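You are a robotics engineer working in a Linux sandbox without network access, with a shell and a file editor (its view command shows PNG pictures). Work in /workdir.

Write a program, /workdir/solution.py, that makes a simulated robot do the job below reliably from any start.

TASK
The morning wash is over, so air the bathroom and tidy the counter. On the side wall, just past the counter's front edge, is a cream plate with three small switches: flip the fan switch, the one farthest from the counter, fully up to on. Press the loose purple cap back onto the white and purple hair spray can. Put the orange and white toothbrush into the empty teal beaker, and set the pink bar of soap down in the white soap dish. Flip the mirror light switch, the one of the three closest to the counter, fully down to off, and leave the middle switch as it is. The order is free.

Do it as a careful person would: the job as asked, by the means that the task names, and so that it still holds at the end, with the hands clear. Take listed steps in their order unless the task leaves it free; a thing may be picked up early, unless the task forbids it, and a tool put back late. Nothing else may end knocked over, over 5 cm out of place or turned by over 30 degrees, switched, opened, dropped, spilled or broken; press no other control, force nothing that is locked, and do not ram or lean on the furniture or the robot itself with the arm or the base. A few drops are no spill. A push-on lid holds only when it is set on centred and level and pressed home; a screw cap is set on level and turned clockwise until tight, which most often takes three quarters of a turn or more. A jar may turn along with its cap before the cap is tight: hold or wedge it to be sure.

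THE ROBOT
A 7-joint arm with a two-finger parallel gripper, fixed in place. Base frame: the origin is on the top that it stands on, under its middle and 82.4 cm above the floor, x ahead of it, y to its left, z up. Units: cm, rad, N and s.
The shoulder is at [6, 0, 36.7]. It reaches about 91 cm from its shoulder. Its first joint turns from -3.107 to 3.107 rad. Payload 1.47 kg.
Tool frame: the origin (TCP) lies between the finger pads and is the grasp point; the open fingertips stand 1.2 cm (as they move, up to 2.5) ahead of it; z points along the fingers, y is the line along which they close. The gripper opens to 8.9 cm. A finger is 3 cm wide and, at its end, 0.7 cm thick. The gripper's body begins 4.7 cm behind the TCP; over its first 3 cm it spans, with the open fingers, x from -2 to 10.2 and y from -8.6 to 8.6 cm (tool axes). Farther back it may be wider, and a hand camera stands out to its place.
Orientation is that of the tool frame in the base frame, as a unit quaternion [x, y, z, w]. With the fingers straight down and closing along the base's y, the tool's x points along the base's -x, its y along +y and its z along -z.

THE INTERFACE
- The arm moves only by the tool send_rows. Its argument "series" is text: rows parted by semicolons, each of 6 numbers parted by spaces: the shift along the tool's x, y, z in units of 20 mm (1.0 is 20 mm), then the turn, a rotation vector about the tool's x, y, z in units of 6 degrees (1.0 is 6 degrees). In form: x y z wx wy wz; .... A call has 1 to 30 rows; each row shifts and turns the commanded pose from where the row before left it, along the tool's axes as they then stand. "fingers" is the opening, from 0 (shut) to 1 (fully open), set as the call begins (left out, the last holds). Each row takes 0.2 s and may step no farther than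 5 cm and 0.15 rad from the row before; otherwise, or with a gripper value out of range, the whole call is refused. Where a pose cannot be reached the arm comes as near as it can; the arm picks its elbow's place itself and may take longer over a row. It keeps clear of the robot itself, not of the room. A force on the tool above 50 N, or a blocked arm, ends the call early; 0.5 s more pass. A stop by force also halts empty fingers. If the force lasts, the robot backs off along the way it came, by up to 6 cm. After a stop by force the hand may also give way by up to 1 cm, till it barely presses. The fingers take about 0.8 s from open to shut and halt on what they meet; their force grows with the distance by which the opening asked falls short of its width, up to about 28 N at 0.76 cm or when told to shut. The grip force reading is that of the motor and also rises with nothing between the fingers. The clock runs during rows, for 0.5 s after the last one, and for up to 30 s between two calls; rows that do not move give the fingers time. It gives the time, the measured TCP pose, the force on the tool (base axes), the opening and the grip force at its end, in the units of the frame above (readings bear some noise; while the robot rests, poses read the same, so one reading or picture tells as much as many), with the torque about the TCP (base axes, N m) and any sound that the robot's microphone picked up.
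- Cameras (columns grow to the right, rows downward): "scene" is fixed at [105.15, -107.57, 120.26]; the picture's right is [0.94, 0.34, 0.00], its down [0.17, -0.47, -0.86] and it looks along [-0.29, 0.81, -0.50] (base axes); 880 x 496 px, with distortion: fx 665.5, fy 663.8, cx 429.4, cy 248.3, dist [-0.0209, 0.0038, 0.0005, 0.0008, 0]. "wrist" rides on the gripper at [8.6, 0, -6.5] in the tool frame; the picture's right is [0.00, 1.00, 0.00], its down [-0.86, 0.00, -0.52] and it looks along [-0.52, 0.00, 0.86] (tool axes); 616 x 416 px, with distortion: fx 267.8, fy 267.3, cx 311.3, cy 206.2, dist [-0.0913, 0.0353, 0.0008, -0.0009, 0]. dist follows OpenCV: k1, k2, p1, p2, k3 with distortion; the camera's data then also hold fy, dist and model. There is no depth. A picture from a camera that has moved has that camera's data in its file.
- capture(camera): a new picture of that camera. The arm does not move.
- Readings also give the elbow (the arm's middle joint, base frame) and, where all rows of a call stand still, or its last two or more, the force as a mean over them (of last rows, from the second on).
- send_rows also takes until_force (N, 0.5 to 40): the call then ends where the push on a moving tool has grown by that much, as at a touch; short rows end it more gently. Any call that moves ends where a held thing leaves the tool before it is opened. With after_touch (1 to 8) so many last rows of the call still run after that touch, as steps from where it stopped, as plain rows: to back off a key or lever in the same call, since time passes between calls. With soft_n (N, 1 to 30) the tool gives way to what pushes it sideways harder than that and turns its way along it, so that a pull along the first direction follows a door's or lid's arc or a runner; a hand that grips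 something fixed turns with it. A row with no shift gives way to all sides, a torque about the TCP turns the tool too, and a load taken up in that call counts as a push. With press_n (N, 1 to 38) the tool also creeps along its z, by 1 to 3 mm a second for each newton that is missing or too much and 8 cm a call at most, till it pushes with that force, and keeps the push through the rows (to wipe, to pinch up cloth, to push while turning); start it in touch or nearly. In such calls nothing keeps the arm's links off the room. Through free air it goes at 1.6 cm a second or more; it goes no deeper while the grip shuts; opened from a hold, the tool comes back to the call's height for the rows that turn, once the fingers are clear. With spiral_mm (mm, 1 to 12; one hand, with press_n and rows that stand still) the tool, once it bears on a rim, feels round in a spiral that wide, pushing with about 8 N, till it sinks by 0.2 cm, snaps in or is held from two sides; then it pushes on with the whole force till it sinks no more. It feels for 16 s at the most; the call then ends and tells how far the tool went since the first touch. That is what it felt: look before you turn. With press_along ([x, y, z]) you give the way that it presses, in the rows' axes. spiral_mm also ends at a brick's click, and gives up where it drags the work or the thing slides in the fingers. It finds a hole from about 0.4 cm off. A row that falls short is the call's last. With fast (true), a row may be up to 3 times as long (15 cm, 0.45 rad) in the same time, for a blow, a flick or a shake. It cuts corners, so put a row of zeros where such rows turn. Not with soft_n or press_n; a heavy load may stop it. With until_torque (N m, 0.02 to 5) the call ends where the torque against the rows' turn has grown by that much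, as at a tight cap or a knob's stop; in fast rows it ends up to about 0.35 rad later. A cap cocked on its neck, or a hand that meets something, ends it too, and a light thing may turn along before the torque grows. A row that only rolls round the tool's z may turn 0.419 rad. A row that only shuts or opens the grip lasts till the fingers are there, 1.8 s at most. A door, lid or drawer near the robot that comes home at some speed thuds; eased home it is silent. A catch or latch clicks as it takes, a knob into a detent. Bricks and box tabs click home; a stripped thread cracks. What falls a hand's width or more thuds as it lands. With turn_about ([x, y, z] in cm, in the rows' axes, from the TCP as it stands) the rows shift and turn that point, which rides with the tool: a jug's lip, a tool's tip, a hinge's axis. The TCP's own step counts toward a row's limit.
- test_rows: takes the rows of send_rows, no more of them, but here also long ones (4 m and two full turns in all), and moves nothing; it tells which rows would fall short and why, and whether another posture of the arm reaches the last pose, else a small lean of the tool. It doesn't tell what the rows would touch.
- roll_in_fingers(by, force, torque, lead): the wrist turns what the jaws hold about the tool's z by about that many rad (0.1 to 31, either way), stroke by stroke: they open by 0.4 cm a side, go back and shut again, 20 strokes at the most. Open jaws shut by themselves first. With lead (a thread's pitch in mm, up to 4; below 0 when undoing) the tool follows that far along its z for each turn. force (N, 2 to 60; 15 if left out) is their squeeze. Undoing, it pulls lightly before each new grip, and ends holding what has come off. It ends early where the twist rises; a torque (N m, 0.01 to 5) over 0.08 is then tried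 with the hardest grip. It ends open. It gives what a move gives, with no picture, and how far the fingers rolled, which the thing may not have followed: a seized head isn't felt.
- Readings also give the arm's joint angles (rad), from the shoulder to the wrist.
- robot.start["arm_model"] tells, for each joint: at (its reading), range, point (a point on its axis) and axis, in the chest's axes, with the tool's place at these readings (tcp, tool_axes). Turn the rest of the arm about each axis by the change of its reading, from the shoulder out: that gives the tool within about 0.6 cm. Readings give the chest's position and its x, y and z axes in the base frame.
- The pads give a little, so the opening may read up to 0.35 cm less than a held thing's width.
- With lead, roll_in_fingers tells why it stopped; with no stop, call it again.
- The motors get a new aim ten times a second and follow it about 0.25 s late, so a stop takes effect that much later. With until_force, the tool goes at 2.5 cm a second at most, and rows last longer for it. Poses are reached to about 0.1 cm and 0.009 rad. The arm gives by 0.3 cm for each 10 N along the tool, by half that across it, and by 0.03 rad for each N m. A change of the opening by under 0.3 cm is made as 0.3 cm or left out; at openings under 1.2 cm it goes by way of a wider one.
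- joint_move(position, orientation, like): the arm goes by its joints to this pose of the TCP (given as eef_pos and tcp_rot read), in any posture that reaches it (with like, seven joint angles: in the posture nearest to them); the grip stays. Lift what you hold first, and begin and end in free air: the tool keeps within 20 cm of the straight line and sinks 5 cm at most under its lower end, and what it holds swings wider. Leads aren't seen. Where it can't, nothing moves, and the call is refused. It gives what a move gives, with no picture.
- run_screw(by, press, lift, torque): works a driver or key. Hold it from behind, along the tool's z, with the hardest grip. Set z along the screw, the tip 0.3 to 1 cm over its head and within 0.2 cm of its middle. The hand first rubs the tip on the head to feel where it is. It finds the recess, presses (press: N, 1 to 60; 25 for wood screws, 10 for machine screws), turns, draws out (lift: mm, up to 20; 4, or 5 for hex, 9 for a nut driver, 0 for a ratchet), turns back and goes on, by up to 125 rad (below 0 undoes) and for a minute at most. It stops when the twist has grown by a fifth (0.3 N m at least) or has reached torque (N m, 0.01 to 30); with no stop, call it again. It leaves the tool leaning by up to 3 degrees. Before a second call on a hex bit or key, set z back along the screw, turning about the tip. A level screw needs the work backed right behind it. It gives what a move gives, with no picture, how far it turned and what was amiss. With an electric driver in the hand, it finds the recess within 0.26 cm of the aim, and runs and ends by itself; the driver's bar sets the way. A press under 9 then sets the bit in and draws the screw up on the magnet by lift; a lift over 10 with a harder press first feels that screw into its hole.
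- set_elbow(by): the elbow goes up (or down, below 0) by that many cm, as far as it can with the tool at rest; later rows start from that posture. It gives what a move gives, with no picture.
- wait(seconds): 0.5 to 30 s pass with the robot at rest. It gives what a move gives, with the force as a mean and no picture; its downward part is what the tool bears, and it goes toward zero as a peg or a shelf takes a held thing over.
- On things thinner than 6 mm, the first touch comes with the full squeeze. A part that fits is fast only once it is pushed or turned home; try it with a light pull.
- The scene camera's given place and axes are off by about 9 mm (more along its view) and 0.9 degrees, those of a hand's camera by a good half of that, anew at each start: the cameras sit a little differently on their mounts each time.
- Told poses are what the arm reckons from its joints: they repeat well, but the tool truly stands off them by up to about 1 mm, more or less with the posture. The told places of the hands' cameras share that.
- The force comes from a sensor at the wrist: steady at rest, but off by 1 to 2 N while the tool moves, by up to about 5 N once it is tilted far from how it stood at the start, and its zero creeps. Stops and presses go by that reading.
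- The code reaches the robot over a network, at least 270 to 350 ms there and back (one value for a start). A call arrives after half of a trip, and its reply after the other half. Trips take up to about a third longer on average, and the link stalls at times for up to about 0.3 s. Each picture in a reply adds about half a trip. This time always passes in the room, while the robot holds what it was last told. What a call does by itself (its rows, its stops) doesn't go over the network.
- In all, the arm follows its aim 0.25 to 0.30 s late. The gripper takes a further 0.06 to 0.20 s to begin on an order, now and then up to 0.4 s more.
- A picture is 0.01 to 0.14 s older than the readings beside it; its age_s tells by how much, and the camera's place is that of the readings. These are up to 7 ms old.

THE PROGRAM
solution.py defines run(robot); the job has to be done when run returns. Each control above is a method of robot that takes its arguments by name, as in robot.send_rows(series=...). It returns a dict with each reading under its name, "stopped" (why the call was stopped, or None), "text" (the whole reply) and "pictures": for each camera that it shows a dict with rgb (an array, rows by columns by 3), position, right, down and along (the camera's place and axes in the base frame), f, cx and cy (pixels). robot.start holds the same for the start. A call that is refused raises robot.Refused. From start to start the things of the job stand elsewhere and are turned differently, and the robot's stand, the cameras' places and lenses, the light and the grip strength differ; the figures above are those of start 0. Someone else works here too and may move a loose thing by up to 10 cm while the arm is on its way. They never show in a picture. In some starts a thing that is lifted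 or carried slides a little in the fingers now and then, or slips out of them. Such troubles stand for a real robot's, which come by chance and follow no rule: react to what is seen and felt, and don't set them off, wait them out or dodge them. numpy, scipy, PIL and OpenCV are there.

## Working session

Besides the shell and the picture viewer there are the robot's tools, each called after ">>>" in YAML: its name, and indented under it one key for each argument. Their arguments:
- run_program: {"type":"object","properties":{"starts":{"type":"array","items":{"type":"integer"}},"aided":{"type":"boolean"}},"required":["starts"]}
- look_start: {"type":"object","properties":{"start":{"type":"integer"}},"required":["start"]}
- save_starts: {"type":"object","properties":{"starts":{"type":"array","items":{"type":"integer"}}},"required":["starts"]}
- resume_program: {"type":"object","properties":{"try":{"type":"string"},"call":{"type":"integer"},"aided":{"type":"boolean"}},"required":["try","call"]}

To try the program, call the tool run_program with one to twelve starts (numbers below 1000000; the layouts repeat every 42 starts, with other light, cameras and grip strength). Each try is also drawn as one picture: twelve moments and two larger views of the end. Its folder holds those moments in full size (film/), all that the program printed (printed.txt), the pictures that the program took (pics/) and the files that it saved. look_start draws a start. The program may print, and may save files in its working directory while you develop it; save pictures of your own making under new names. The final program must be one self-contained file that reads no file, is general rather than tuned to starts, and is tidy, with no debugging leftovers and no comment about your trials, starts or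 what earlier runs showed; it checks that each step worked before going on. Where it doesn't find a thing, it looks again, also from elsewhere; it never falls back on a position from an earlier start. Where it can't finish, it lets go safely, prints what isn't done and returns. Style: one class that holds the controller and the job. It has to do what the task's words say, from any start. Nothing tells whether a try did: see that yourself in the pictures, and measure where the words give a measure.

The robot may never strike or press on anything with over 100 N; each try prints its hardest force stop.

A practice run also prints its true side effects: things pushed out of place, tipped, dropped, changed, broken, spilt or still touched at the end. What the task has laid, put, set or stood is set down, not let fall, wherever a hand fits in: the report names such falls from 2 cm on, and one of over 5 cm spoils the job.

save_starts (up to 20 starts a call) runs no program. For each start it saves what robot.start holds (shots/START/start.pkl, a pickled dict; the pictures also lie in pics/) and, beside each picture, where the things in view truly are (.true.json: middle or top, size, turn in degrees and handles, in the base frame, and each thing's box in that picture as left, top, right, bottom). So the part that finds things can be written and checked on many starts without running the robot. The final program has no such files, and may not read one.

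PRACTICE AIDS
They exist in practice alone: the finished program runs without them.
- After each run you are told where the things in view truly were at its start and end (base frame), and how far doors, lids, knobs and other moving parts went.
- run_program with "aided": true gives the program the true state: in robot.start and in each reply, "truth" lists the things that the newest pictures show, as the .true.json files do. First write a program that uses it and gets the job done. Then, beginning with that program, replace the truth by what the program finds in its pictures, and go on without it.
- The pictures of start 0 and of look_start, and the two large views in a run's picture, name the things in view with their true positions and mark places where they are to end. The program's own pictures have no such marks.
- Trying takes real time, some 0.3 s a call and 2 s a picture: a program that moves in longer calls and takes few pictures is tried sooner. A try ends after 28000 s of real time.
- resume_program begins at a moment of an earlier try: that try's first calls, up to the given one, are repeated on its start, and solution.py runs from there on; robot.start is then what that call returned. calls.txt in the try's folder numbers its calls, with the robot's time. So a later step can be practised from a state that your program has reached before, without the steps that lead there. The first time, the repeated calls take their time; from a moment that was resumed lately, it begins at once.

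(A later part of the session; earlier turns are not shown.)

View /workdir/view/a.png

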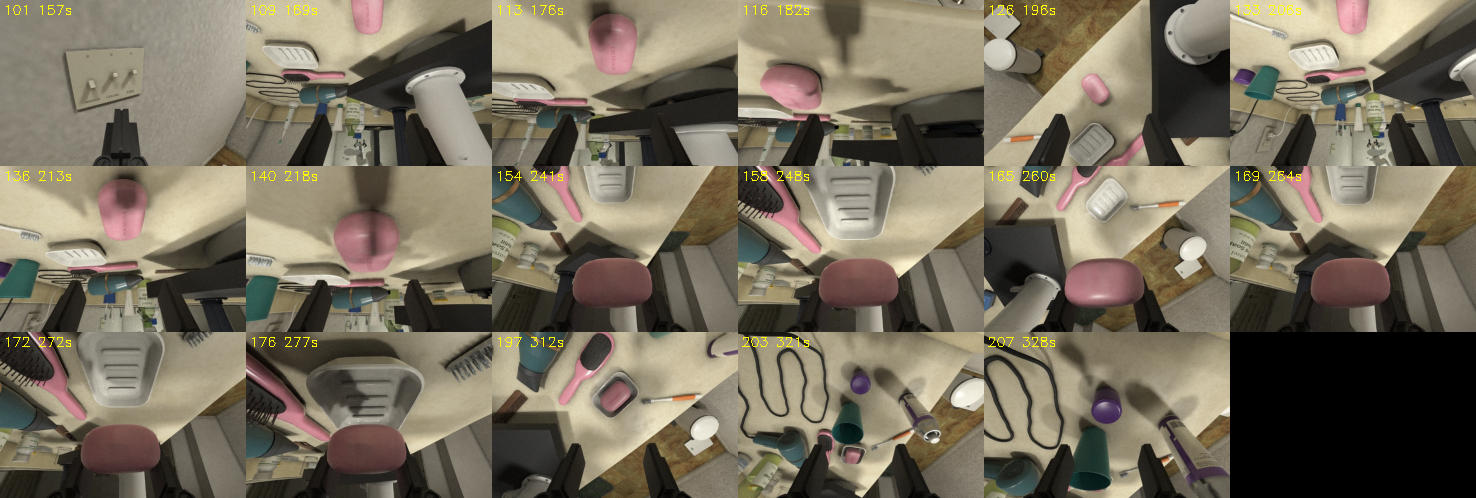

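```bash
cd /workdir && ls && ls old | tail -8 && ls src && diff -r src old/src_062; wc -l solution.py
```

```text
__pycache__
dev
mk.sh
old
pics
runs
shots
solution.py
src
start0
view
solution_059.py
solution_062.py
src_040
src_050
src_053
src_059
src_062
src_pre_see
a_base.py
b_see.py
c2_look.py
c_arm.py
d_plan.py
e_job.py
diff -r src/c2_look.py old/src_062/c2_look.py
122,125c122
<         """Take a view, and bring what is known of the things near the hand up to date.
< 
<         The lower the camera, the nearer they have to be: seen at a flat angle, they can't be placed well.
<         """
---
>         """Take a view, and bring what is known of the things near the hand up to date."""
128c125
<             if np.linalg.norm(known[0] - view.pose[0]) < np.clip(2.5 * view.pose[0][2], 18, 42):
---
>             if np.linalg.norm(known[0] - view.pose[0]) < 42:
1532 solution.py
```

```bash
cd /workdir && python3 dev/strip.py solution.py && diff solution.py old/solution_062.py; cp solution.py old/solution_063.py; cp -r src old/src_063; python3 -m pyflakes solution.py 2>&1 | head; sed -n 1,420p solution.py
```

```text
1536 lines; long: []
800,803c800
<         """Take a view, and bring what is known of the things near the hand up to date.
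< 
<         The lower the camera, the nearer they have to be: seen at a flat angle, they can't be placed well.
<         """
---
>         """Take a view, and bring what is known of the things near the hand up to date."""
806c803
<             if np.linalg.norm(known[0] - view.pose[0]) < np.clip(2.5 * view.pose[0][2], 18, 42):
---
>             if np.linalg.norm(known[0] - view.pose[0]) < 42:
python3.13: No module named pyflakes
"""Air the bathroom and tidy the counter: two switches, the spray can's cap, the soap and the toothbrush.

Lengths are in cm and angles in rad. A pose is a pair (position, rotation matrix) in the base frame.
The room frame lies on the counter's level under the middle switch: x points into the side wall and
y runs along that wall toward the counter.
"""
import contextlib
import itertools
from types import SimpleNamespace

import cv2
import numpy as np
from scipy.optimize import least_squares
from scipy.spatial.transform import Rotation

UP = np.array([0.0, 0.0, 1.0])
FLAT = np.array([1.0, 1.0, 0.0])
NO_CHANGE = np.zeros(3), np.eye(3)

# The robot.
SHOULDER = np.array([6.0, 0.0, 36.7])
UPPER_ARM = np.array([5.25, 0.0, 29.3])
FOREARM = np.array([-7.75, 0.0, 34.25])
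HAND = np.array([-7.6, 0.0, 24.68])
STRAIGHT_ELBOW = 0.3998
LIMITS = np.array([[-3.05, 3.05], [-2.02, 2.05], [-3.05, 3.05], [-0.05, 3.06], [-3.05, 3.05], [-1.65, 3.10],
                   [-3.05, 3.05]])
FULL_GAP = 8.9
FULL_STRETCH = 94.0
CAMERA_PLACE = np.array([8.6, 0.0, -6.5])
CAMERA_LEAN = 0.542
# The stand as a whole, and its two parts: a platform that overhangs a round foot.
STAND = ((-14.3, -14.0, -9), (14.3, 22.5, 10.5))
PLATFORM = ((-14.2, -14.2, 5.7), (14.2, 22.3, 10.3))
FOOT_RADIUS = 11.5
MAST = (-11.0, 17.0)

# The room, in its own frame. The hand keeps out of the boxes: wall, backsplash, sockets and the things at the back.
COUNTER_EDGE = 16.2
KEEP_OUT = (((0.6, -200, -200), (200, 200, 200)), ((-1.3, COUNTER_EDGE, -9), (9, 200, 10)),
            ((-5.5, 50, -9), (9, 200, 22)), ((-59, 43.5, -9), (-33, 200, 4.2)), ((-62, 52, -9), (-36, 200, 9)),
            ((-200, 64, -9), (9, 200, 24)), ((-200, 80, -9), (9, 200, 200)))
SWITCH_PITCH = 4.6
SWITCH_HEIGHT = 32.6
LEVER_SWING = 0.454

# The loose things: half length, half width and height. The toothbrush has its head at +x.
SIZE = {"beaker": (3.65, 3.65, 10.0), "can": (2.4, 2.4, 15.4), "dish": (6.25, 4.5, 2.4),
        "cap": (2.4, 2.4, 4.3), "soap": (4.35, 2.85, 3.0), "brush": (9.5, 0.75, 1.7)}
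ROUND = ("cap", "can", "beaker")
CAP_SEAT = 12.3
DISH_FLOOR = 0.9
BEAKER_FLOOR = 0.4
HOME = {"cap": "can", "soap": "dish", "brush": "beaker"}
# The opening on the way to each thing, the one that lets it go, and those that tell that it is held.
APPROACH_GAP = {"cap": 6.4, "soap": 7.2, "brush": 2.8, "beaker": FULL_GAP}
RELEASE_GAP = {"cap": 6.2, "soap": 5.95, "brush": 3.0, "beaker": 8.6}
HELD_GAP = {"cap": (3.7, 5.1), "soap": (4.9, 6.1), "brush": (0.25, 2.0), "beaker": (6.0, 7.6)}
# The hand and its load travel above this height. Things that are to stay are shifted by no more than NUDGE.
CRUISE = 19.0
NUDGE = 3.8
# To get under the stand's overhang, the tool comes down this far short of its aim and then goes along its fingers.
REACH_IN = 7.0

# Views of the counter: the camera's place (ahead, left, up), its yaw and its pitch from straight down. Ahead is
# toward the side wall, and counts from the shoulder for the near views and from that wall for the far ones.
NEAR_VIEWS = ((46, 0, 39, -0.5, -0.55), (48, 1, 40, 1.25, -0.55), (46, -2, 45, -1.1, 0.4), (48, -10, 50, -0.3, 0.85))
FAR_VIEWS = ((-30, -5, 45, 1.25, 0.5), (-22, -4, 42, 0, -0.1), (-36, -1, 45, -1.0, -0.3))
# The share of its outline that a picture bears out when a thing is well seen. Against that, a fit counts as a
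# sighting above SEEN, and the thing counts as gone below GONE. GLIMPSED will do for the soap deep in its dish.
WELL_SEEN = {"cap": 0.8, "can": 0.75, "beaker": 0.8, "soap": 0.8, "dish": 0.9, "brush": 0.68, "plate": 0.7}
SEEN, GONE, GLIMPSED = 0.7, 0.55, 0.41
# The counter's red, green and blue, by which the camera's colour cast is told.
COUNTER_COLOUR = np.array([1.06, 1.0, 0.87])
# Colours, each bounded by lines a * red + b * blue > least over the log ratios to green: (a, b, least, ramp).
TINTS = {"purple": ((0, 1, 0.25, 0.4), (1, -0.1, -0.03, 0.1)),
         "teal": ((-1, 0, 0.13, 0.24), (-0.2, 1, -0.2, 0.1), (0, -1, -0.25, 0.1)),
         "pink": ((1, 0.8, 0.13, 0.24), (0, 1, -0.17, 0.1), (0.7, -1, -0.03, 0.1)),
         "orange": ((1, 0.15, 0.17, 0.26), (-0.2, -1, 0.05, 0.1)),
         "floor": ((1, -0.5, 0.27, 0.2),)}


class Setback(Exception):
    """A step went wrong, or things are no longer as they were planned for."""


class Refusal(Setback):
    """The robot declined a move, and nothing has moved."""


def unit(v):
    v = np.asarray(v, float)
    return v / np.maximum(np.linalg.norm(v, axis=-1, keepdims=True), 1e-9)


def wrap(angle):
    return (angle + np.pi) % (2 * np.pi) - np.pi


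def grid(*axes):
    return [a.ravel() for a in np.meshgrid(*axes, indexing="ij")]


def spin(axis, angle):
    """Rotation matrices about the axis numbered 0, 1 or 2."""
    angle = np.asarray(angle, float)
    i, j = (axis + 1) % 3, (axis + 2) % 3
    R = np.zeros(angle.shape + (3, 3))
    R[..., axis, axis] = 1
    R[..., i, i] = R[..., j, j] = np.cos(angle)
    R[..., j, i] = np.sin(angle)
    R[..., i, j] = -np.sin(angle)
    return R


def turned(vector):
    return Rotation.from_rotvec(vector).as_matrix()


def turn_between(first, second):
    return Rotation.from_matrix(first.T @ second).as_rotvec()


def frame(z, x):
    z = unit(z)
    x = unit(x - z * (x @ z))
    return np.column_stack([x, np.cross(z, x), z])


def pointing(yaw, tilt):
    """Fingers down with the camera on the side of yaw, then swung toward that side by tilt."""
    return spin(2, yaw) @ spin(1, -np.asarray(tilt)) @ np.diag([1.0, -1.0, -1.0])


def compose(outer, inner):
    return outer[0] + (outer[1] @ inner[0][..., None])[..., 0], outer[1] @ inner[1]


def invert(pose):
    return -pose[1].T @ pose[0], pose[1].T


def stacked(poses):
    return tuple(np.array(part) for part in zip(*poses))


def picked(poses, index):
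    return poses[0][index], poses[1][index]


def raised(pose, height):
    return pose[0] + np.multiply.outer(height, UP), pose[1]


def drawn_back(pose, length):
    return pose[0] - length * pose[1][..., 2], pose[1]


def resting(name, spot, yaw, tip=0.0):
    """The pose of a thing that rests on a spot, turned by yaw and tipped over by a number of quarter turns."""
    _, width, height = SIZE[name]
    R = spin(2, yaw) @ spin(1, np.multiply(tip, np.pi / 2))
    return raised((spot - R[..., 2] * height / 2, R), np.where(np.mod(tip, 2), width, height / 2))


def stances(name, spot, may_lie):
    """The poses in which a thing is sought on a spot; the cap may also lie on its side."""
    if name == "cap" and may_lie:
        return list(zip(*resting(name, spot, np.arange(5) * np.pi / 4, np.array([1, 1, 1, 1, 0]))))
    turn = 0.1 if name in ROUND else 2 * np.pi if name == "brush" else np.pi
    return [(spot, R) for R in spin(2, np.arange(0, turn, np.pi / 12))]


def middle_of(name, pose):
    return pose[0] + pose[1][:, 2] * SIZE[name][2] / 2


def is_upright(pose):
    return pose[1][2, 2] > 0.9


def kind_of(name, pose):
    """A cap that isn't upright is seen and handled in ways of its own."""
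    return "fallen cap" if name == "cap" and not is_upright(pose) else name


def bearing(point):
    return np.arctan2(point[..., 1], point[..., 0] - SHOULDER[0])


def heading(R):
    return np.arctan2(R[1, 0], R[0, 0])


def arm_at(q):
    """The tool's position and orientation, the elbow and the wrist at the joint angles q."""
    turns = list(itertools.accumulate((spin(1 if i % 2 else 2, q[..., i]) for i in range(7)), np.matmul))
    elbow = SHOULDER + turns[2] @ UPPER_ARM
    wrist = elbow + turns[3] @ FOREARM
    return wrist + turns[5] @ HAND, turns[6] @ spin(2, np.pi), elbow, wrist


def postures(p, R, samples=41):
    """For each tool pose the most relaxed joint angles, and their strain (inf: out of reach)."""
    q7 = np.linspace(-2.9, 2.9, samples)
    R6 = R[:, None] @ spin(2, -q7 - np.pi)
    wrist = p[:, None] - R6 @ HAND - SHOULDER
    upper, fore = np.linalg.norm(UPPER_ARM), np.linalg.norm(FOREARM)
    bend = ((wrist ** 2).sum(-1) - upper ** 2 - fore ** 2) / (2 * upper * fore)
    q4 = STRAIGHT_ELBOW + np.arccos(np.clip(bend, -1, 1))
    in_forearm = spin(1, -q4) @ UPPER_ARM + FOREARM
    in_hand = np.einsum("...ji,...j->...i", R6, wrist)
    sine = -in_hand[..., 1] / in_forearm[..., 0]
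    possible = np.tile((abs(bend) <= 1) & (abs(sine) <= 1), 4)
    twist = np.arcsin(np.clip(sine, -1, 1))
    angles = []
    for q5 in (twist, wrap(np.pi - twist)):
        q6 = wrap(np.arctan2(in_forearm[..., 0] * np.cos(q5), in_forearm[..., 2])
                  - np.arctan2(in_hand[..., 0], in_hand[..., 2]))
        R3 = R6 @ spin(1, -q6) @ spin(2, -q5) @ spin(1, -q4)
        for s in (1, -1):
            q1 = np.arctan2(s * R3[..., 1, 2], s * R3[..., 0, 2])
            q2 = s * np.arccos(np.clip(R3[..., 2, 2], -1, 1))
            q3 = np.arctan2(s * R3[..., 2, 1], -s * R3[..., 2, 0])
            angles.append(np.stack([q1, q2, q3, q4, q5, q6, q7 + 0 * q4], -1))
    q = np.concatenate(angles, 1)
    margin = np.minimum(q - LIMITS[:, 0], LIMITS[:, 1] - q).min(-1)
    strain = (0.5 * wrap(q[..., 0] - bearing(p)[:, None]) ** 2 + q ** 2 @ [0, 0, 0.5, 0, 0.2, 0, 0.05]
              + 4 * np.clip(0.4 - margin, 0, 1) + 5 * np.clip(0.85 - q[..., 3], 0, 1))
    strain[~possible | (margin < 0.05)] = np.inf
    return q[np.arange(len(p)), strain.argmin(1)], strain.min(1)


def fingertip(gap):
    """How far the fingertips stand ahead of the TCP at this opening."""
    return np.sqrt(5.5 ** 2 - (gap / 2 - 0.87) ** 2) - 2.96


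def finger_balls(gap):
    """Balls (x, y, z, radius) that fill the fingers, in the tool frame."""
    tip = fingertip(gap)
    return np.array([(x, s * (gap / 2 + 0.35), tip - 0.35, 0.35) for s in (1, -1) for x in (-1.15, 0, 1.15)]
                    + [(x, s * (gap / 2 + 0.6), tip - z, 0.65) for s in (1, -1) for x in (-0.9, 0.9)
                       for z in (1.7, 3.0, 4.3)])


def hand_balls(gap):
    """Balls that fill the rest of the hand: links, body, camera and wrist."""
    links = np.linspace((gap / 2 + 0.8, fingertip(gap) - 4.9), (4.7 + 0.355 * gap, -3.7 - 0.38 * gap), 5)
    balls = [(x, s * y, z, 0.9) for s in (1, -1) for x in (-0.4, 0.4) for y, z in links]
    for z, half in ((-5.2, 1.8), (-8, 2.3), (-11, 2.9), (-14, 3.2)):
        balls += [(x, y, z, 0.5) for x in (-half, half) for y in (-4.6, -2.3, 0, 2.3, 4.6)]
        balls += [(0, y, z, 0.5) for y in (-4.7, 4.7)]
    balls += [(-4.8, y, z, 1.0) for y in (-1.2, 1.2) for z in (-8.7, -11)]
    balls += [(9.2, 0, -7.5, 1.9), (6.3, 0, -9.7, 1.2), (0, -4.6, -16.5, 1.2)]
    balls += [(0, 0, z, 4.0) for z in (-17, -21, -25)]
    return np.array(balls)


def thing_balls(name):
    """Balls that fill a loose thing, in its own frame."""
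    length, width, height = SIZE[name]
    if name == "brush":
        return np.array([(x, 0, 0.7, 0.7) for x in np.linspace(-8.8, 8.8, 12)])
    around = np.arange(12) * np.pi / 6
    bulge = 1.0 if name in ROUND else 0.6
    x, y = (np.sign(v) * abs(v) ** bulge for v in (np.cos(around), np.sin(around)))
    return np.array([((length - 0.5) * a, (width - 0.5) * b, z, 0.5)
                     for a, b in zip(x, y) for z in (0.5, height - 0.5)])


def box_distance(points, low, high):
    d = np.maximum(np.asarray(low) - points, points - np.asarray(high))
    return np.linalg.norm(np.maximum(d, 0), axis=-1) + np.minimum(d.max(-1), 0)


def post_distance(points, foot, radius, top):
    side = np.hypot(points[..., 0] - foot[0], points[..., 1] - foot[1]) - radius
    above = points[..., 2] - top
    return np.hypot(np.maximum(side, 0), np.maximum(above, 0)) + np.minimum(np.maximum(side, above), 0)


def new_view(picture):
    """A picture of the hand's camera, freed of distortion, with the camera's pose."""
    height, width = picture["rgb"].shape[:2]
    lens = np.array([[picture["f"], 0, picture["cx"]], [0, picture["fy"], picture["cy"]], [0, 0, 1]])
    wide = lens + [[0, 0, 36], [0, 0, 24], [0, 0, 0]]
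    u, v = cv2.initUndistortRectifyMap(lens, np.array(picture["dist"], float), None, wide, (width + 72, height + 48),
                                       cv2.CV_32FC1)
    rgb = cv2.remap(picture["rgb"], u, v, cv2.INTER_CUBIC, borderMode=cv2.BORDER_REPLICATE)
    axes = np.column_stack([picture["right"], picture["down"], picture["along"]])
    return SimpleNamespace(rgb=rgb, lens=wide, pose=(np.array(picture["position"], float), axes), fields={},
                           clear=np.uint8((u > 2) & (u < width - 3) & (v > 2) & (v < height - 3)))


def project(view, points):
    """The pixels of points, and their depths."""
    seen = (points - view.pose[0]) @ (view.lens @ view.pose[1].T).T
    return seen[..., :2] / np.maximum(seen[..., 2:], 0.01), seen[..., 2]


def sample(image, pixels):
    flat = np.float32(pixels).reshape(-1, pixels.shape[-2], 2).clip(-9, 9999)
    return cv2.remap(image, flat, None, cv2.INTER_LINEAR).reshape(pixels.shape[:-1] + image.shape[2:])


def white_balance(views):
    """Gains for red, green and blue that give the brightest wide surface in sight, the counter, its true colour."""
    pixels = np.vstack([view.rgb[(view.clear > 0) & (view.rgb.max(2) < 250)] for view in views])
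    gains = COUNTER_COLOUR / np.median(pixels[pixels.sum(1) >= np.percentile(pixels.sum(1), 90)], 0)
    return gains / gains.min()


def log_colours(rgb):
    """Brightness, and red and blue against green, all on a log scale, so that light and shade matter little."""
    red, green, blue = np.log(cv2.GaussianBlur(np.float32(rgb), (0, 0), 0.7) + 12).transpose(2, 0, 1)
    return (red + green + blue) / 3, red - green, blue - green


def tint(view, colour):
    """For each pixel, from 0 to 1, how surely it has this colour."""
    if colour not in view.fields:
        _, red, blue = log_colours(np.minimum(view.rgb * view.gains, 255))
        sides = [0.5 + (a * red + b * blue - least) / ramp for a, b, least, ramp in TINTS[colour]]
        view.fields[colour] = np.min(sides, 0).clip(0, 1)
    return view.fields[colour]


def edge_field(view, colour, blur):
    """A vector for each pixel that is of unit length on an edge and fades within blur pixels of it.

    With a colour it points out of the patches of that colour; without, it has twice the angle of any edge's normal.
    """
    if (colour, blur) not in view.fields:
        if blur:
            field = cv2.GaussianBlur(edge_field(view, colour, 0), (0, 0), blur) * np.float32(2.5 * blur + 0.5)
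        elif colour:
            field = -np.dstack(np.gradient(tint(view, colour))[::-1])
        else:
            slopes = np.array(np.gradient(np.array(log_colours(view.rgb)), axis=(1, 2)))
            grain = np.median(np.hypot(*slopes)[:, view.clear > 0], axis=1)
            slopes /= np.hypot(2.2 * grain, 0.007)[:, None, None]
            dy, dx = np.take_along_axis(slopes, np.hypot(*slopes).argmax(0)[None, None], 1)[:, 0]
            crest = cv2.Canny(np.int16(100 * dx), np.int16(100 * dy), 60, 100, L2gradient=True) > 0
            field = np.dstack([dx ** 2 - dy ** 2, 2 * dx * dy]) * (crest / (dx ** 2 + dy ** 2 + 1))[..., None]
        view.fields[colour, blur] = np.float32(field if blur else field * view.clear[..., None])
    return view.fields[colour, blur]


def mount_error(views):
    """How the camera truly sits on the hand, as a pose in its told frame: so that rays to matched features meet."""
    sift, found = cv2.SIFT_create(contrastThreshold=0.012, enable_precise_upscale=True), []
    for view in views:
        spots, looks = sift.detectAndCompute(cv2.cvtColor(view.rgb, cv2.COLOR_RGB2GRAY), view.clear)
        found.append((unit(np.array([(*spot.pt, 1) for spot in spots]) @ np.linalg.inv(view.lens).T), looks))
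    told = stacked([view.pose for view in views])
    matches = [(i, j, found[i][0][best.queryIdx], found[j][0][best.trainIdx])
               for i, j in itertools.combinations(range(len(views)), 2) if np.linalg.norm(told[0][i] - told[0][j]) > 4
               for best, second in cv2.BFMatcher().knnMatch(found[i][1], found[j][1], k=2)
               if best.distance < 0.8 * second.distance]
    if len(matches) < 20:
        raise Setback("the views have too little in common")
    i, j, first, second = stacked(matches)
    usual = np.repeat([1.5, 0.03], 3)

    def misses(error):
        p, R = compose(told, (error[:3], turned(error[3:])))
        a, b, baseline = (R[i] @ first[..., None])[..., 0], (R[j] @ second[..., None])[..., 0], p[j] - p[i]
        spread = np.sqrt((np.cross(a, baseline) ** 2 + np.cross(b, baseline) ** 2).sum(1))
        return views[0].lens[0, 0] * (np.cross(a, b) * baseline).sum(1) / spread

    def refined(error):
        for limit, scale in ((14, 2), (3, 0.7), (1.5, 0.3)):
            good = abs(misses(error)) < limit
            error = least_squares(lambda e: np.r_[misses(e)[good], e / usual], error, loss="cauchy", f_scale=scale,
                                  x_scale=usual).x
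        return error

    guesses = np.vstack([np.zeros(6), np.eye(6)[:3], -np.eye(6)[:3]])
    error = min(map(refined, guesses), key=lambda e: np.log1p(np.minimum(misses(e) ** 2 / 0.09, 25)).sum())
    return error[:3], turned(error[3:])


def counter_edge(views):
    """The line on the counter's level beyond which the floor shows: its heading with the counter on the left, how
    far to the left of the shoulder it runs, and what length of it is seen ahead of the robot's stand."""
    x, y = np.meshgrid(np.arange(-30, 90, 0.5), np.arange(-80, 80, 0.5), indexing="ij")
    pixels = [project(view, SHOULDER * FLAT + np.dstack([x, y, 0 * x]))[0] for view in views]
    floor = np.fmax.reduce([np.where(sample(view.clear, at), sample(tint(view, "floor"), at), np.nan)
                            for view, at in zip(views, pixels)])
    dx, dy = np.nan_to_num(np.gradient(floor))

    def best_line(angle):
        c, s = np.cos(angle), np.sin(angle)
        across = (dx * s - dy * c) / 2 * (x * c + y * s > 8)
        strips = np.bincount(np.int32(4 * (y * c - x * s) + 600.5).ravel(), across.ravel(), 1200)
        lengths = np.convolve(strips, np.hanning(11), "same")[440:580]
        return lengths.max(), angle, lengths.argmax() / 4 - 40

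    angle = max(map(best_line, np.radians(np.arange(-100, 101, 1.5))))[1]
    length, angle, left = max(map(best_line, angle + np.radians(np.arange(-2, 2, 0.1))))
    return angle, left, length


def ring(length, width, corner, z, x=0.0):
    """Points round a level rectangle with rounded corners, given by its half sides."""
    angle = (np.arange(32) + 0.5) * np.pi / 16
    c, s = np.cos(angle), np.sin(angle)
    return np.c_[x + np.sign(c) * (length - corner) + corner * c, np.sign(s) * (width - corner) + corner * s, z + 0 * c]


def lathe(*profile):
    return np.vstack([ring(r, r, r, z) for r, z in profile])


def rod(z, *profile):
    """Points round a rod that lies along x, from its half width and half height at places along it."""
    circle = ring(1, 1, 1, 0)[::2, [2, 0, 1]]
    return np.vstack([circle * [0, width, height] + [x, 0, z] for x, width, height in profile])
```

```bash
cd /workdir && sed -n 420,900p solution.py
```

```text
def outline(points, pixels, count):
    """Evenly spread marks on a convex part's outline: points of the part, and outward normals in the picture."""
    corners = cv2.convexHull(np.float32(pixels), returnPoints=False)[:, 0]
    corners = np.r_[corners, corners[0]]
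    sides = np.diff(pixels[corners], axis=0)
    lengths = np.linalg.norm(sides, axis=1) + 1e-6
    ends = np.cumsum(lengths)
    along = (np.arange(count) + 0.5) * ends[-1] / count
    i = np.searchsorted(ends, along)
    share = ((ends[i] - along) / lengths[i])[:, None]
    normals = sides[i, ::-1] * [1, -1] / lengths[i, None]
    return share * points[corners[i]] + (1 - share) * points[corners[i + 1]], normals


def support(view, marks, poses, slack):
    """For each pose, how many of the marks lie on fitting edges of the picture, give or take slack cm."""
    total = np.zeros(len(poses[0]))
    for points, normals, colour in marks:
        pixels, depth = project(view, poses[0][:, None] + points @ poses[1].transpose(0, 2, 1))
        blur = 2 ** int(np.clip(np.log2(slack * view.lens[0, 0] / max(depth.mean(), 1)) + 0.5, 0, 4))
        u, v = normals.T
        wanted = normals if colour else np.c_[u * u - v * v, 2 * u * v]
        total += (sample(edge_field(view, colour, blur), pixels) * wanted).sum(-1).clip(-0.3, 1).sum(1)
    return total


def end_shade(view, middle, axis):
    """How bright the end of the cap that faces along axis looks against its flank, on a log scale."""
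    axes = frame(axis, view.pose[0] - middle)
    angle, z = grid(np.linspace(-0.9, 0.9, 7), (-1, 0, 1))
    patches = lathe((0.5, 2.15), (1.1, 2.15), (1.6, 2.15)), np.c_[2.2 * np.cos(angle), 2.2 * np.sin(angle), z]
    end, flank = (np.median(sample(view.rgb, project(view, middle + patch @ axes.T)[0])[:, 2]) for patch in patches)
    return np.log((end + 12) / (flank + 12))


# What is seen of each thing: convex parts, each with its points, its colour (None: any edge) and its number of marks.
PARTS = {
    "cap": [(lathe((1.4, 0), (2.15, 4.3)), "purple", 32), (lathe((2.2, 0), (2.2, 4.3)), None, 40)],
    "fallen cap": [(lathe((2.1, 0.15), (2.1, 4.15)), "purple", 32), (lathe((2.2, 0), (2.2, 4.3)), None, 40)],
    "can": [(lathe((2.3, 0), (2.3, 11.45), (1.85, 13.55)), None, 60), (lathe((1.5, 14.2)), None, 24),
            (lathe((0.8, 15.15)), None, 16)],
    "beaker": [(lathe((2.65, 0), (3.65, 10)), "teal", 56), (lathe((3.52, 10)), None, 28)],
    "soap": [(np.vstack([ring(4.42 - inset, 2.85 - inset, 2.35 - inset, z)
                         for inset, z in ((1, 0), (0.3, 0.5), (0, 1.5), (0.3, 2.5), (1, 3))]), "pink", 56)],
    "dish": [(ring(6.2, 4.45, 2.45, 2.5), None, 64)]
    + [(ring(0.05, 2.2, 0.05, 0.7, x), None, 6) for x in (-3.1, -1.04, 1.04, 3.1)],
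    "brush": [(rod(0.8, (-6.9, 0.72, 0.45), (-4, 0.84, 0.55), (-0.1, 0.6, 0.4)), "orange", 36),
              (rod(0.8, (0, 0.5, 0.35), (6.4, 0.3, 0.25)), None, 14),
              (rod(0.9, (6.5, 0.5, 0.6), (9.3, 0.5, 0.6)), None, 12)],
    "plate": [(ring(8.2, 5.83, 0.1, -0.2)[:, [2, 0, 1]], None, 60)]
    + [(ring(0.36, 0.36, 0.36, -0.2, y)[:, [2, 0, 1]] + 4.76 * UP, None, 10) for y in (-4.66, 0, 4.66)],
    "lever": [(np.transpose(grid(ends, (-0.41, 0.41), (-0.35, 0.35))), None, 10) for ends in ((-2.3, -0.5), (-2.3,))],
}


class BathroomJob:
    """Holds the robot's controller, what is known of the room, and the steps of the job."""

    def __init__(self, robot):
        self.robot = robot
        self.reading = robot.start
        self.mount_error = NO_CHANGE
        self.gains = white_balance([new_view(robot.start["pictures"]["wrist"])])
        self.room = None
        self.switch_height = SWITCH_HEIGHT
        self.things = {}
        self.last_seen = {}
        self.false_alarms = dict.fromkeys(SIZE, 0)
        self.lost = set()
        self.stowed = set()
        self.cap_locked = False
        self.origins = {}
        self.balked = []
        self.held = None
        self.grip = None

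    # ---- The arm ----

    @property
    def tool(self):
        return np.array(self.reading["eef_pos"]), Rotation.from_quat(self.reading["tcp_rot"]).as_matrix()

    @property
    def joints(self):
        return np.array(self.reading["joint angles"])

    @property
    def gap(self):
        return self.reading["opening"]

    def command(self, control, **arguments):
        """Give the robot an order; tells whether it was stopped. Notices a held thing that is gone."""
        try:
            self.reading = getattr(self.robot, control)(**arguments)
        except self.robot.Refused as refusal:
            raise Refusal(f"the robot refused a move ({refusal})") from None
        name = self.held
        if name and not HELD_GAP[name][0] < self.gap < HELD_GAP[name][1]:
            self.held = None
            self.forget(name, self.tool[0])
            raise Setback(f"the {name} slipped out of the fingers")
        return bool(self.reading["stopped"])

    def rest(self, seconds=0.5):
        """Let the arm settle; gives the mean force on the tool."""
        self.command("wait", seconds=seconds)
        return np.array(self.reading["ft_force"])

    def set_gap(self, gap):
        self.command("send_rows", series="0 0 0 0 0 0", fingers=float(np.clip(gap / FULL_GAP, 0, 1)))
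        self.rest()

    def glide(self, *poses, pace=1.5, touch=None, **options):
        """Go straight through the poses, by pace cm a row; tells whether a force stopped the tool."""
        rows, (p0, R0) = [], self.tool
        for p, R in poses:
            turn = turn_between(R0, R)
            count = max(1, int(np.ceil(max(np.linalg.norm(p - p0) / pace, np.linalg.norm(turn) / 0.07))))
            for i in range(count):
                shift = (R0 @ turned(turn * i / count)).T @ (p - p0) / count
                rows.append(" ".join(f"{v:.4f}" for v in np.r_[shift / 2, turn / count / np.radians(6)]))
            p0, R0 = p, R
        if touch:
            options["until_force"] = touch
        stopped = any(self.command("send_rows", series="; ".join(rows[i:i + 30]), **options)
                      for i in range(0, len(rows), 30))
        self.rest()
        return stopped

    def bear_down(self, *poses):
        """Press lightly downward while going through the poses; gives the force on the tool at the end."""
        self.glide(*poses, pace=0.4, press_n=5.5, press_along=(-self.tool[1][2]).tolist())
        return self.rest(1.0)

    def is_at(self, pose, slack):
        p, R = self.tool
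        return np.linalg.norm(p - pose[0]) < slack and np.linalg.norm(turn_between(R, pose[1])) < slack / 8

    def move(self, *poses, pace=0.5, touch=6):
        """Go through the poses without touching anything, and make sure that the last one is reached."""
        stopped = self.glide(*poses, pace=pace, touch=touch)
        if not stopped and not self.is_at(poses[-1], 0.15) and self.is_at(poses[-1], 2.0):
            stopped = self.glide(poses[-1], pace=pace, touch=touch)
        if stopped or not self.is_at(poses[-1], 0.5):
            self.balked.append(poses[-1])
            raise Setback("the hand met something on its way" if stopped else "the arm fell short of its aim")

    def swing(self, q, halvings=4):
        """Go by the joints to these joint angles. A step that is refused is made in two halves."""
        p, R = arm_at(q)[:2]
        try:
            if self.command("joint_move", position=p.tolist(), orientation=Rotation.from_matrix(R).as_quat().tolist(),
                            like=q.tolist()):
                raise Setback("the arm was stopped on its way")
        except Refusal:
            if not halvings:
                raise
            self.swing((self.joints + q) / 2, halvings - 1)
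            self.swing(q, halvings - 1)

    def moving_balls(self):
        """Balls that fill the hand and what it holds, in the tool frame."""
        balls = [finger_balls(self.gap), hand_balls(self.gap)]
        if self.held:
            load = thing_balls(self.held)
            balls.append(np.c_[self.grip[0] + load[:, :3] @ self.grip[1].T, load[:, 3]])
        return np.vstack(balls)

    def rise(self):
        """Go straight up till the hand and its load are above all that stands on the counter."""
        (p, R), balls = self.tool, self.moving_balls()
        lift = CRUISE - (p[2] + balls[:, :3] @ R[2] - balls[:, 3]).min()
        if lift > 3:
            self.glide(raised(self.tool, 3), pace=0.5, touch=15)
        if lift > 1.5:
            self.glide(raised((p, R), lift))

    def travel(self, goal):
        """Bring the tool, with whatever it holds, to a pose in free air, and the arm into a relaxed posture."""
        end, strain = postures(*stacked([goal]), 121)
        if not np.isfinite(strain[0]):
            raise Setback("a pose is out of reach")
        self.rise()
        self.balked.append(goal)
        for q in self.route(self.joints, end[0]):
            self.swing(q)
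        self.balked.pop()
        self.rest()

    def route(self, start, end):
        """Postures that lead from start to end. The arm lifts and folds on the way as much as it needs to."""
        t = np.linspace(0, 1, 25)[:, None]
        balls, best = self.moving_balls(), (-np.inf, None)
        detours = zip(*grid((0, 0.1, 0.2, 0.35, 0.5, 0.8, -0.25, -0.5, -0.8), (0, 0.2, 0.5, -0.3, -0.7)))
        for lift, fold in sorted(detours, key=lambda detour: np.abs(detour).sum()):
            q = start + t * (end - start) + np.sin(np.pi * t) * [0, -lift, 0, fold, 0, 0, 0]
            q = np.clip(q, LIMITS[:, 0], LIMITS[:, 1])
            p, R = arm_at(q)[:2]
            height = (p[:, None, 2] + R[:, 2] @ balls[:, :3].T - balls[:, 3]).min(1)
            room = np.min([self.clearance(p, R, balls, self.things), self.arm_clearance(q, {}),
                           height - CRUISE + 5], 0)
            if room.min() > best[0]:
                steps = max(1 + int(abs(end - start).max() / 1.2), 4 if lift or fold else 1)
                best = room.min(), q[np.linspace(0, 24, steps + 1).astype(int)[1:]]
            if room.min() > min(3.0, room[0] - 0.3, room[-1] - 0.3):
                break
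        if best[0] < min(0.5, room[0] - 0.3):
            raise Setback("there is no free way for the arm")
        return best[1]

    # ---- Room to move ----

    def others(self, *names):
        return {name: pose for name, pose in self.things.items() if name not in names}

    def distance(self, points, things, from_side=False):
        """How far points are from the robot's own base, from the fixtures and from the given things.

        The room under the stand's overhang counts as free only for what comes from the side.
        """
        found = [box_distance(points, *(PLATFORM if from_side else STAND)), post_distance(points, MAST, 5, 120),
                 post_distance(points, (0, 0), FOOT_RADIUS, 6), post_distance(points, SHOULDER, 7, 42)]
        if self.room is not None:
            in_room = (points - self.room[0]) @ self.room[1]
            found += [box_distance(in_room, *box) for box in KEEP_OUT]
        for name, (p, R) in things.items():
            length, width, height = SIZE[name]
            if name in ROUND and is_upright((p, R)):
                found.append(post_distance(points, p, width, p[2] + height))
            else:
                found.append(box_distance((points - p) @ R, (-length, -width, 0), (length, width, height)))
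        return np.min(found, 0)

    def clearance(self, p, R, balls, things, floor=True, from_side=False):
        """For each pose, the room that balls riding on it have."""
        points = p[:, None] + balls[:, :3] @ R.transpose(0, 2, 1)
        room = self.distance(points, things, from_side)
        return ((np.minimum(room, points[..., 2]) if floor else room) - balls[:, 3]).min(1)

    def arm_clearance(self, q, things):
        """For each posture, the room that wrist, forearm and elbow have."""
        elbow, wrist = arm_at(q)[2:]
        forearm = wrist[:, None] + np.linspace(0, 1, 6)[:, None] * (elbow - wrist)[:, None]
        return np.minimum(self.distance(forearm, things), forearm[..., 2]).min(1) - 5.5

    def effort(self, poses, gap, things, lift):
        """How hard it is to come straight down to each tool pose from lift above it; inf where it can't be done."""
        room = np.minimum(self.clearance(*poses, hand_balls(gap), things),
                          self.clearance(*poses, finger_balls(gap), things, floor=False))
        cost, ok = np.full(len(room), np.inf), room > 0.4
        if ok.any():
            p, R = picked(poses, ok)
            (low, strain), (high, strain_high) = postures(p, R), postures(p + lift * UP, R)
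            room = np.min([room[ok], self.arm_clearance(low, things), self.arm_clearance(high, things)], 0)
            total = (np.maximum(strain, strain_high) + 2 * np.clip(abs(high - low).max(1) - 1.1, 0, 9)
                     + 1.5 * np.clip(2.2 - room, 0, 9) ** 2)
            for p0, R0 in self.balked:
                total += (np.linalg.norm((p - p0) * FLAT, axis=1) < 2.5) * np.where((R * R0).sum((1, 2)) > 2.9, 6, 3)
            cost[ok] = np.where(room > 0.4, total, np.inf)
        return cost

    # ---- Seeing ----

    def view_of(self, picture, with_load=False):
        """The view in a picture just taken, with the hand struck out, and its load too unless that is wanted."""
        view = new_view(picture)
        view.pose, view.gains = compose(view.pose, self.mount_error), self.gains
        (p, R), balls = self.tool, np.vstack([finger_balls(self.gap), hand_balls(self.gap)])
        for pixel, depth, radius in zip(*project(view, p + balls[:, :3] @ R.T), balls[:, 3]):
            if depth > 3:
                cv2.circle(view.clear, np.int32(pixel).tolist(), int((radius + 0.45) * view.lens[0, 0] / depth), 0, -1)
        for points, _, _ in PARTS[self.held] if self.held and not with_load else ():
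            p, R = compose(self.tool, self.grip)
            hull = cv2.convexHull(np.int32(project(view, p + points @ R.T)[0].clip(-3000, 3000)))
            cv2.polylines(cv2.fillConvexPoly(view.clear, hull, 0), [hull], True, 0, 24)
        return view

    def capture(self, with_load=False):
        return self.view_of(self.robot.capture(camera="wrist")["pictures"]["wrist"], with_load)

    def marks(self, name, pose, view, things=None):
        """The marks on a thing's outlines, part by part; if things are given, only those that are in plain sight."""
        (p, R), found = pose, []
        for points, colour, count in PARTS[kind_of(name, pose)]:
            pixels, depth = project(view, p + points @ R.T)
            if depth.min() < 2:
                continue
            points, normals = outline(points, pixels, count)
            placed = p + points @ R.T
            shown = sample(view.clear, project(view, placed)[0]) > 0
            if things is not None and shown.any():
                rays = placed + np.linspace(0.02, 0.75, 32)[:, None, None] * (view.pose[0] - placed)
                shown &= self.distance(rays, things, from_side=True).min(0) > 0.15
            if shown.any():
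                found.append((points[shown], normals[shown], colour))
        return found

    def rate(self, name, pose, views, things):
        """How well the visible marks bear a pose out, and how many whole outlines they amount to."""
        marks = [self.marks(name, pose, view, things) for view in views]
        count = sum(len(part[0]) for seen in marks for part in seen)
        score = sum(support(view, seen, stacked([pose]), 0.1)[0] for view, seen in zip(views, marks))
        return score / max(count, 1) / WELL_SEEN[name], count / sum(part[2] for part in PARTS[name])

    def fit(self, name, pose, views, things, steps=(0.8, 0.4, 0.15, 0.05)):
        """Fit a thing to the views from a pose nearby. Gives the pose and its two ratings."""
        for step in steps:
            span = np.arange(-2, 3) * step
            x, y, w = grid(span, span, (0.0,) if name in ROUND and abs(pose[1][2, 2]) > 0.9 else span)
            z, yaw = (w, 0 * w) if name == "plate" else (0 * w, w / SIZE[name][0])
            poses = pose[0] + np.c_[x, y, z], spin(2, yaw) @ pose[1]
            score = sum(support(view, self.marks(name, pose, view, things), poses, 0.6 * step) for view in views)
            pose = picked(poses, (score - 0.01 * (x ** 2 + y ** 2 + w ** 2)).argmax())
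        return pose, *self.rate(name, pose, views, things)

    def search(self, name, views, things, height=0.0, least=SEEN):
        """Look for a thing at a height all over the counter. Gives the pose that the views bear out best, or None."""
        (origin, axes), colour = self.room, PARTS[name][0][1]
        x, y = grid(np.arange(-6, 6.1), np.arange(-6, 6.1))
        rough = []
        for cell in zip(*grid(np.arange(-81, 0, 12), np.arange(COUNTER_EDGE + 6, 60, 12), [height])):
            middle = origin + axes @ cell
            spots = middle + np.c_[x, y, 0 * x] @ axes.T
            spots = spots[self.distance(spots + UP, things) > min(SIZE[name][1], 2) - 1.5]
            useful = [view for view in views if len(spots) and (not colour or sample(
                tint(view, colour), project(view, spots + 0.6 * SIZE[name][2] * UP)[0]).max() > 0.5)]
            for p, R in stances(name, middle, not height) if useful else ():
                poses = spots + p - middle, np.tile(R, (len(spots), 1, 1))
                score = sum(support(view, self.marks(name, (p, R), view), poses, 0.5) for view in useful)
                rough.append((score.max(), picked(poses, score.argmax())))
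        fits = [self.fit(name, pose, views, things) for _, pose in sorted(rough, key=lambda found: -found[0])[:10]]
        fits = [(quality * share / (share + 0.5), pose) for pose, quality, share in fits
                if quality > least and share > 0.75]
        return max(fits, key=lambda found: found[0])[1] if fits else None

    def filled_dish(self, views):
        """Look for the dish round the soap, which hides its floor. Gives the dish's pose, or None."""
        soap = self.search("soap", views, self.others("soap"), DISH_FLOOR, GLIMPSED)
        if not soap:
            return None
        pose, quality, share = self.fit("dish", raised(soap, -DISH_FLOOR), views, {**self.things, "soap": soap})
        if quality < SEEN or share < 0.5:
            return None
        self.things["soap"] = soap
        return pose

    def recognise(self, name, views):
        """Find a thing in the views, in its home or on the counter. Tells whether it is there."""
        pose, home = None, self.things.get(HOME.get(name))
        self.things.pop(name, None)
        if name in ("cap", "can") and not self.held == "cap":
            on_can = self.search("cap", views, self.others("cap", "can"), CAP_SEAT)
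            if on_can:
                self.things.update(cap=on_can, can=raised(on_can, -CAP_SEAT))
                return True
        elif name == "soap" and home:
            pose, quality, share = self.fit(name, raised(home, DISH_FLOOR), views, self.others("dish"))
            pose = pose if quality > GLIMPSED and share > 0.6 else None
        elif name == "brush" and home:
            mouth = home[0] + lathe(*[(r, SIZE["beaker"][2]) for r in np.sqrt(np.arange(0.2, 10, 0.4))])
            if max(sample(tint(view, "orange") * view.clear, project(view, mouth)[0]).mean() for view in views) > 0.02:
                pose = home[0] + SIZE["brush"][0] * UP, spin(1, -np.pi / 2)
        pose = pose or self.search(name, views, self.things)
        if not pose and name == "dish" and self.held != "soap":
            pose = self.filled_dish(views)
        if pose and name == "cap" and (name in self.last_seen or not is_upright(pose)):
            pose = self.examine_cap(middle_of(name, pose) * FLAT)
        if pose:
            self.things[name] = pose
        return name in self.things

    def forget(self, name, place):
        """A thing is no longer where it was known to be; it will be looked for around this place."""
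        for gone in [name] + [inside for inside in self.stowed if HOME[inside] == name]:
            self.things.pop(gone, None)
            self.last_seen[gone] = place * FLAT

    def look(self):
        """Take a view, and bring what is known of the things near the hand up to date.

        The lower the camera, the nearer they have to be: seen at a flat angle, they can't be placed well.
        """
        view = self.capture()
        for name, known in self.others(*self.stowed).items():
            if np.linalg.norm(known[0] - view.pose[0]) < np.clip(2.5 * view.pose[0][2], 18, 42):
                in_sight = self.rate(name, known, [view], self.others(name))[1]
                pose, quality, share = self.fit(name, known, [view], self.others(name))
                if quality > SEEN and share > 0.7:
                    self.things[name] = pose
                elif min(in_sight, share) > 0.35 and quality < GONE * 0.75 ** self.false_alarms[name]:
                    self.forget(name, known[0])
        return view

    def sag(self):
        """How far the held thing is seen to have slid down in the fingers; 0 where that isn't clear."""
        view, sags = self.capture(with_load=True), np.r_[0, np.arange(0.6, 2.3, 0.1)]
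        poses = [raised(compose(self.tool, self.grip), -sag) for sag in sags]
        quality = [self.rate(self.held, pose, [view], None)[0] for pose in poses]
        return sags[np.argmax(quality)] if max(quality) > quality[0] + 0.25 else 0.0

    def check_beaker(self, off):
        """Make sure that the held brush stands in the beaker.

        It must not have sunk to the counter's level, and the beaker's colour has to show between the fingers.
        """
        view, place = self.capture(), self.things["beaker"][0]
        hull = cv2.convexHull(np.int32(project(view, place + PARTS["beaker"][0][0])[0].clip(-3000, 3000)))
        teal = tint(view, "teal") * cv2.fillConvexPoly(np.zeros_like(view.clear), hull, 1)
        middle = int(view.lens[0, 2])
        if (off < -BEAKER_FLOOR or teal[:, middle - 25:middle + 25].sum() < 200) and not self.false_alarms["beaker"]:
            self.forget("beaker", place)
            raise Setback("the beaker is no longer where it was")

    # ---- Going to look ----

    def views_from(self, origin, along, vantages):
        """Views from vantages, which are given in a level frame with this origin and heading."""
        views = []
        for *place, yaw, pitch in vantages:
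            R = pointing(along + yaw, pitch + CAMERA_LEAN)
            with contextlib.suppress(Setback):
                self.travel((origin + spin(2, along) @ place - R @ CAMERA_PLACE, R))
                views.append(self.capture())
        return views

    def go_over(self, spot, side=UP):
        """Bring the camera to a clear view of a spot on the counter, as nearly from this side as it can."""
        yaw, slant = grid(np.arange(12) * np.pi / 6, np.linspace(-0.6, 0.6, 7))
        # A load hides the middle of the picture, so the spot is then kept nearer to the picture's top.
        off_middle, lowest = (0.43, 40) if self.held else (0.2, 33)
        R, balls = pointing(yaw, slant - off_middle + CAMERA_LEAN), self.moving_balls()
        height = np.maximum(lowest, CRUISE + 1 - (R[:, 2] @ (balls[:, :3] - CAMERA_PLACE).T - balls[:, 3]).min(1))
        sight = height[:, None] * (UP - np.tan(slant)[:, None] * spin(2, yaw)[:, :, 0])
        p = spot * FLAT + sight - R @ CAMERA_PLACE
        tall = {name: pose for name, pose in self.things.items() if np.linalg.norm((pose[0] - spot) * FLAT) > 3}
        leeway = self.distance(spot * FLAT + np.linspace(0.15, 0.8, 10)[:, None, None] * sight, tall).min(0)
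        cost = (self.effort((p, R), self.gap, self.things, 0) - 10 * unit(sight) @ side
                + 0.6 * np.clip(4 - leeway, 0, 9) + 0.3 * abs(postures(p, R)[0] - self.joints).max(1))
        self.travel(picked((p, R), cost.argmin()))

    def examine_cap(self, spot):
        """Look from all sides at a cap that may have fallen. Gives its pose, told by its dark open end, or None."""
        views = []
        for side in spin(2, np.arange(6) * np.pi / 3)[:, :, 0]:
            with contextlib.suppress(Setback):
                self.go_over(spot, side)
                views.append(self.capture())
        fits = [self.fit("cap", pose, views, self.things) for pose in stances("cap", spot, True) if views]
        (p, R), quality, share = max(fits, key=lambda found: found[1], default=(NO_CHANGE, 0, 0))
        if quality < GONE or share < 0.75:
            return None
        middle, divide = middle_of("cap", (p, R)), -0.1 if is_upright((p, R)) else -0.7
        closed = sum(end * (end_shade(view, middle, end * R[:, 2]) - divide) for view in views for end in (1, -1)
                     if 0.3 < end * R[:, 2] @ unit(view.pose[0] - middle) < 0.93
                     and self.rate("cap", (p, R), [view], self.things)[1] > 0.75)
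        return (p, R) if closed >= 0 else (2 * middle - p, R @ spin(1, np.pi))

    def find(self, name):
        """Look for a thing from above: first where it was last, then all along the counter. Tells if it is found."""
        origin, axes = self.room
        sweep = [origin + axes @ (x, y, 0) for y in (28, 46) for x in (-12, -32, -52)]
        missed = name not in self.things
        if not missed:
            self.last_seen[name] = self.things[name][0] * FLAT
        last = self.last_seen.get(name, sweep[0])
        for spot in [last, *sorted(sweep, key=lambda spot: np.linalg.norm(spot - last)), last]:
            try:
                self.go_over(spot)
            except Setback:
                continue
            if self.recognise(name, [self.look()]):
                self.false_alarms[name] += missed and np.linalg.norm(self.things[name][0] - last) < 0.7
                return True
        return False

    def find_missing(self):
        """Look for every thing whose place isn't known, other than those already sought in vain."""
        for name in SIZE:
            if name not in {*self.things, *self.lost, self.held} and not self.find(name):
```

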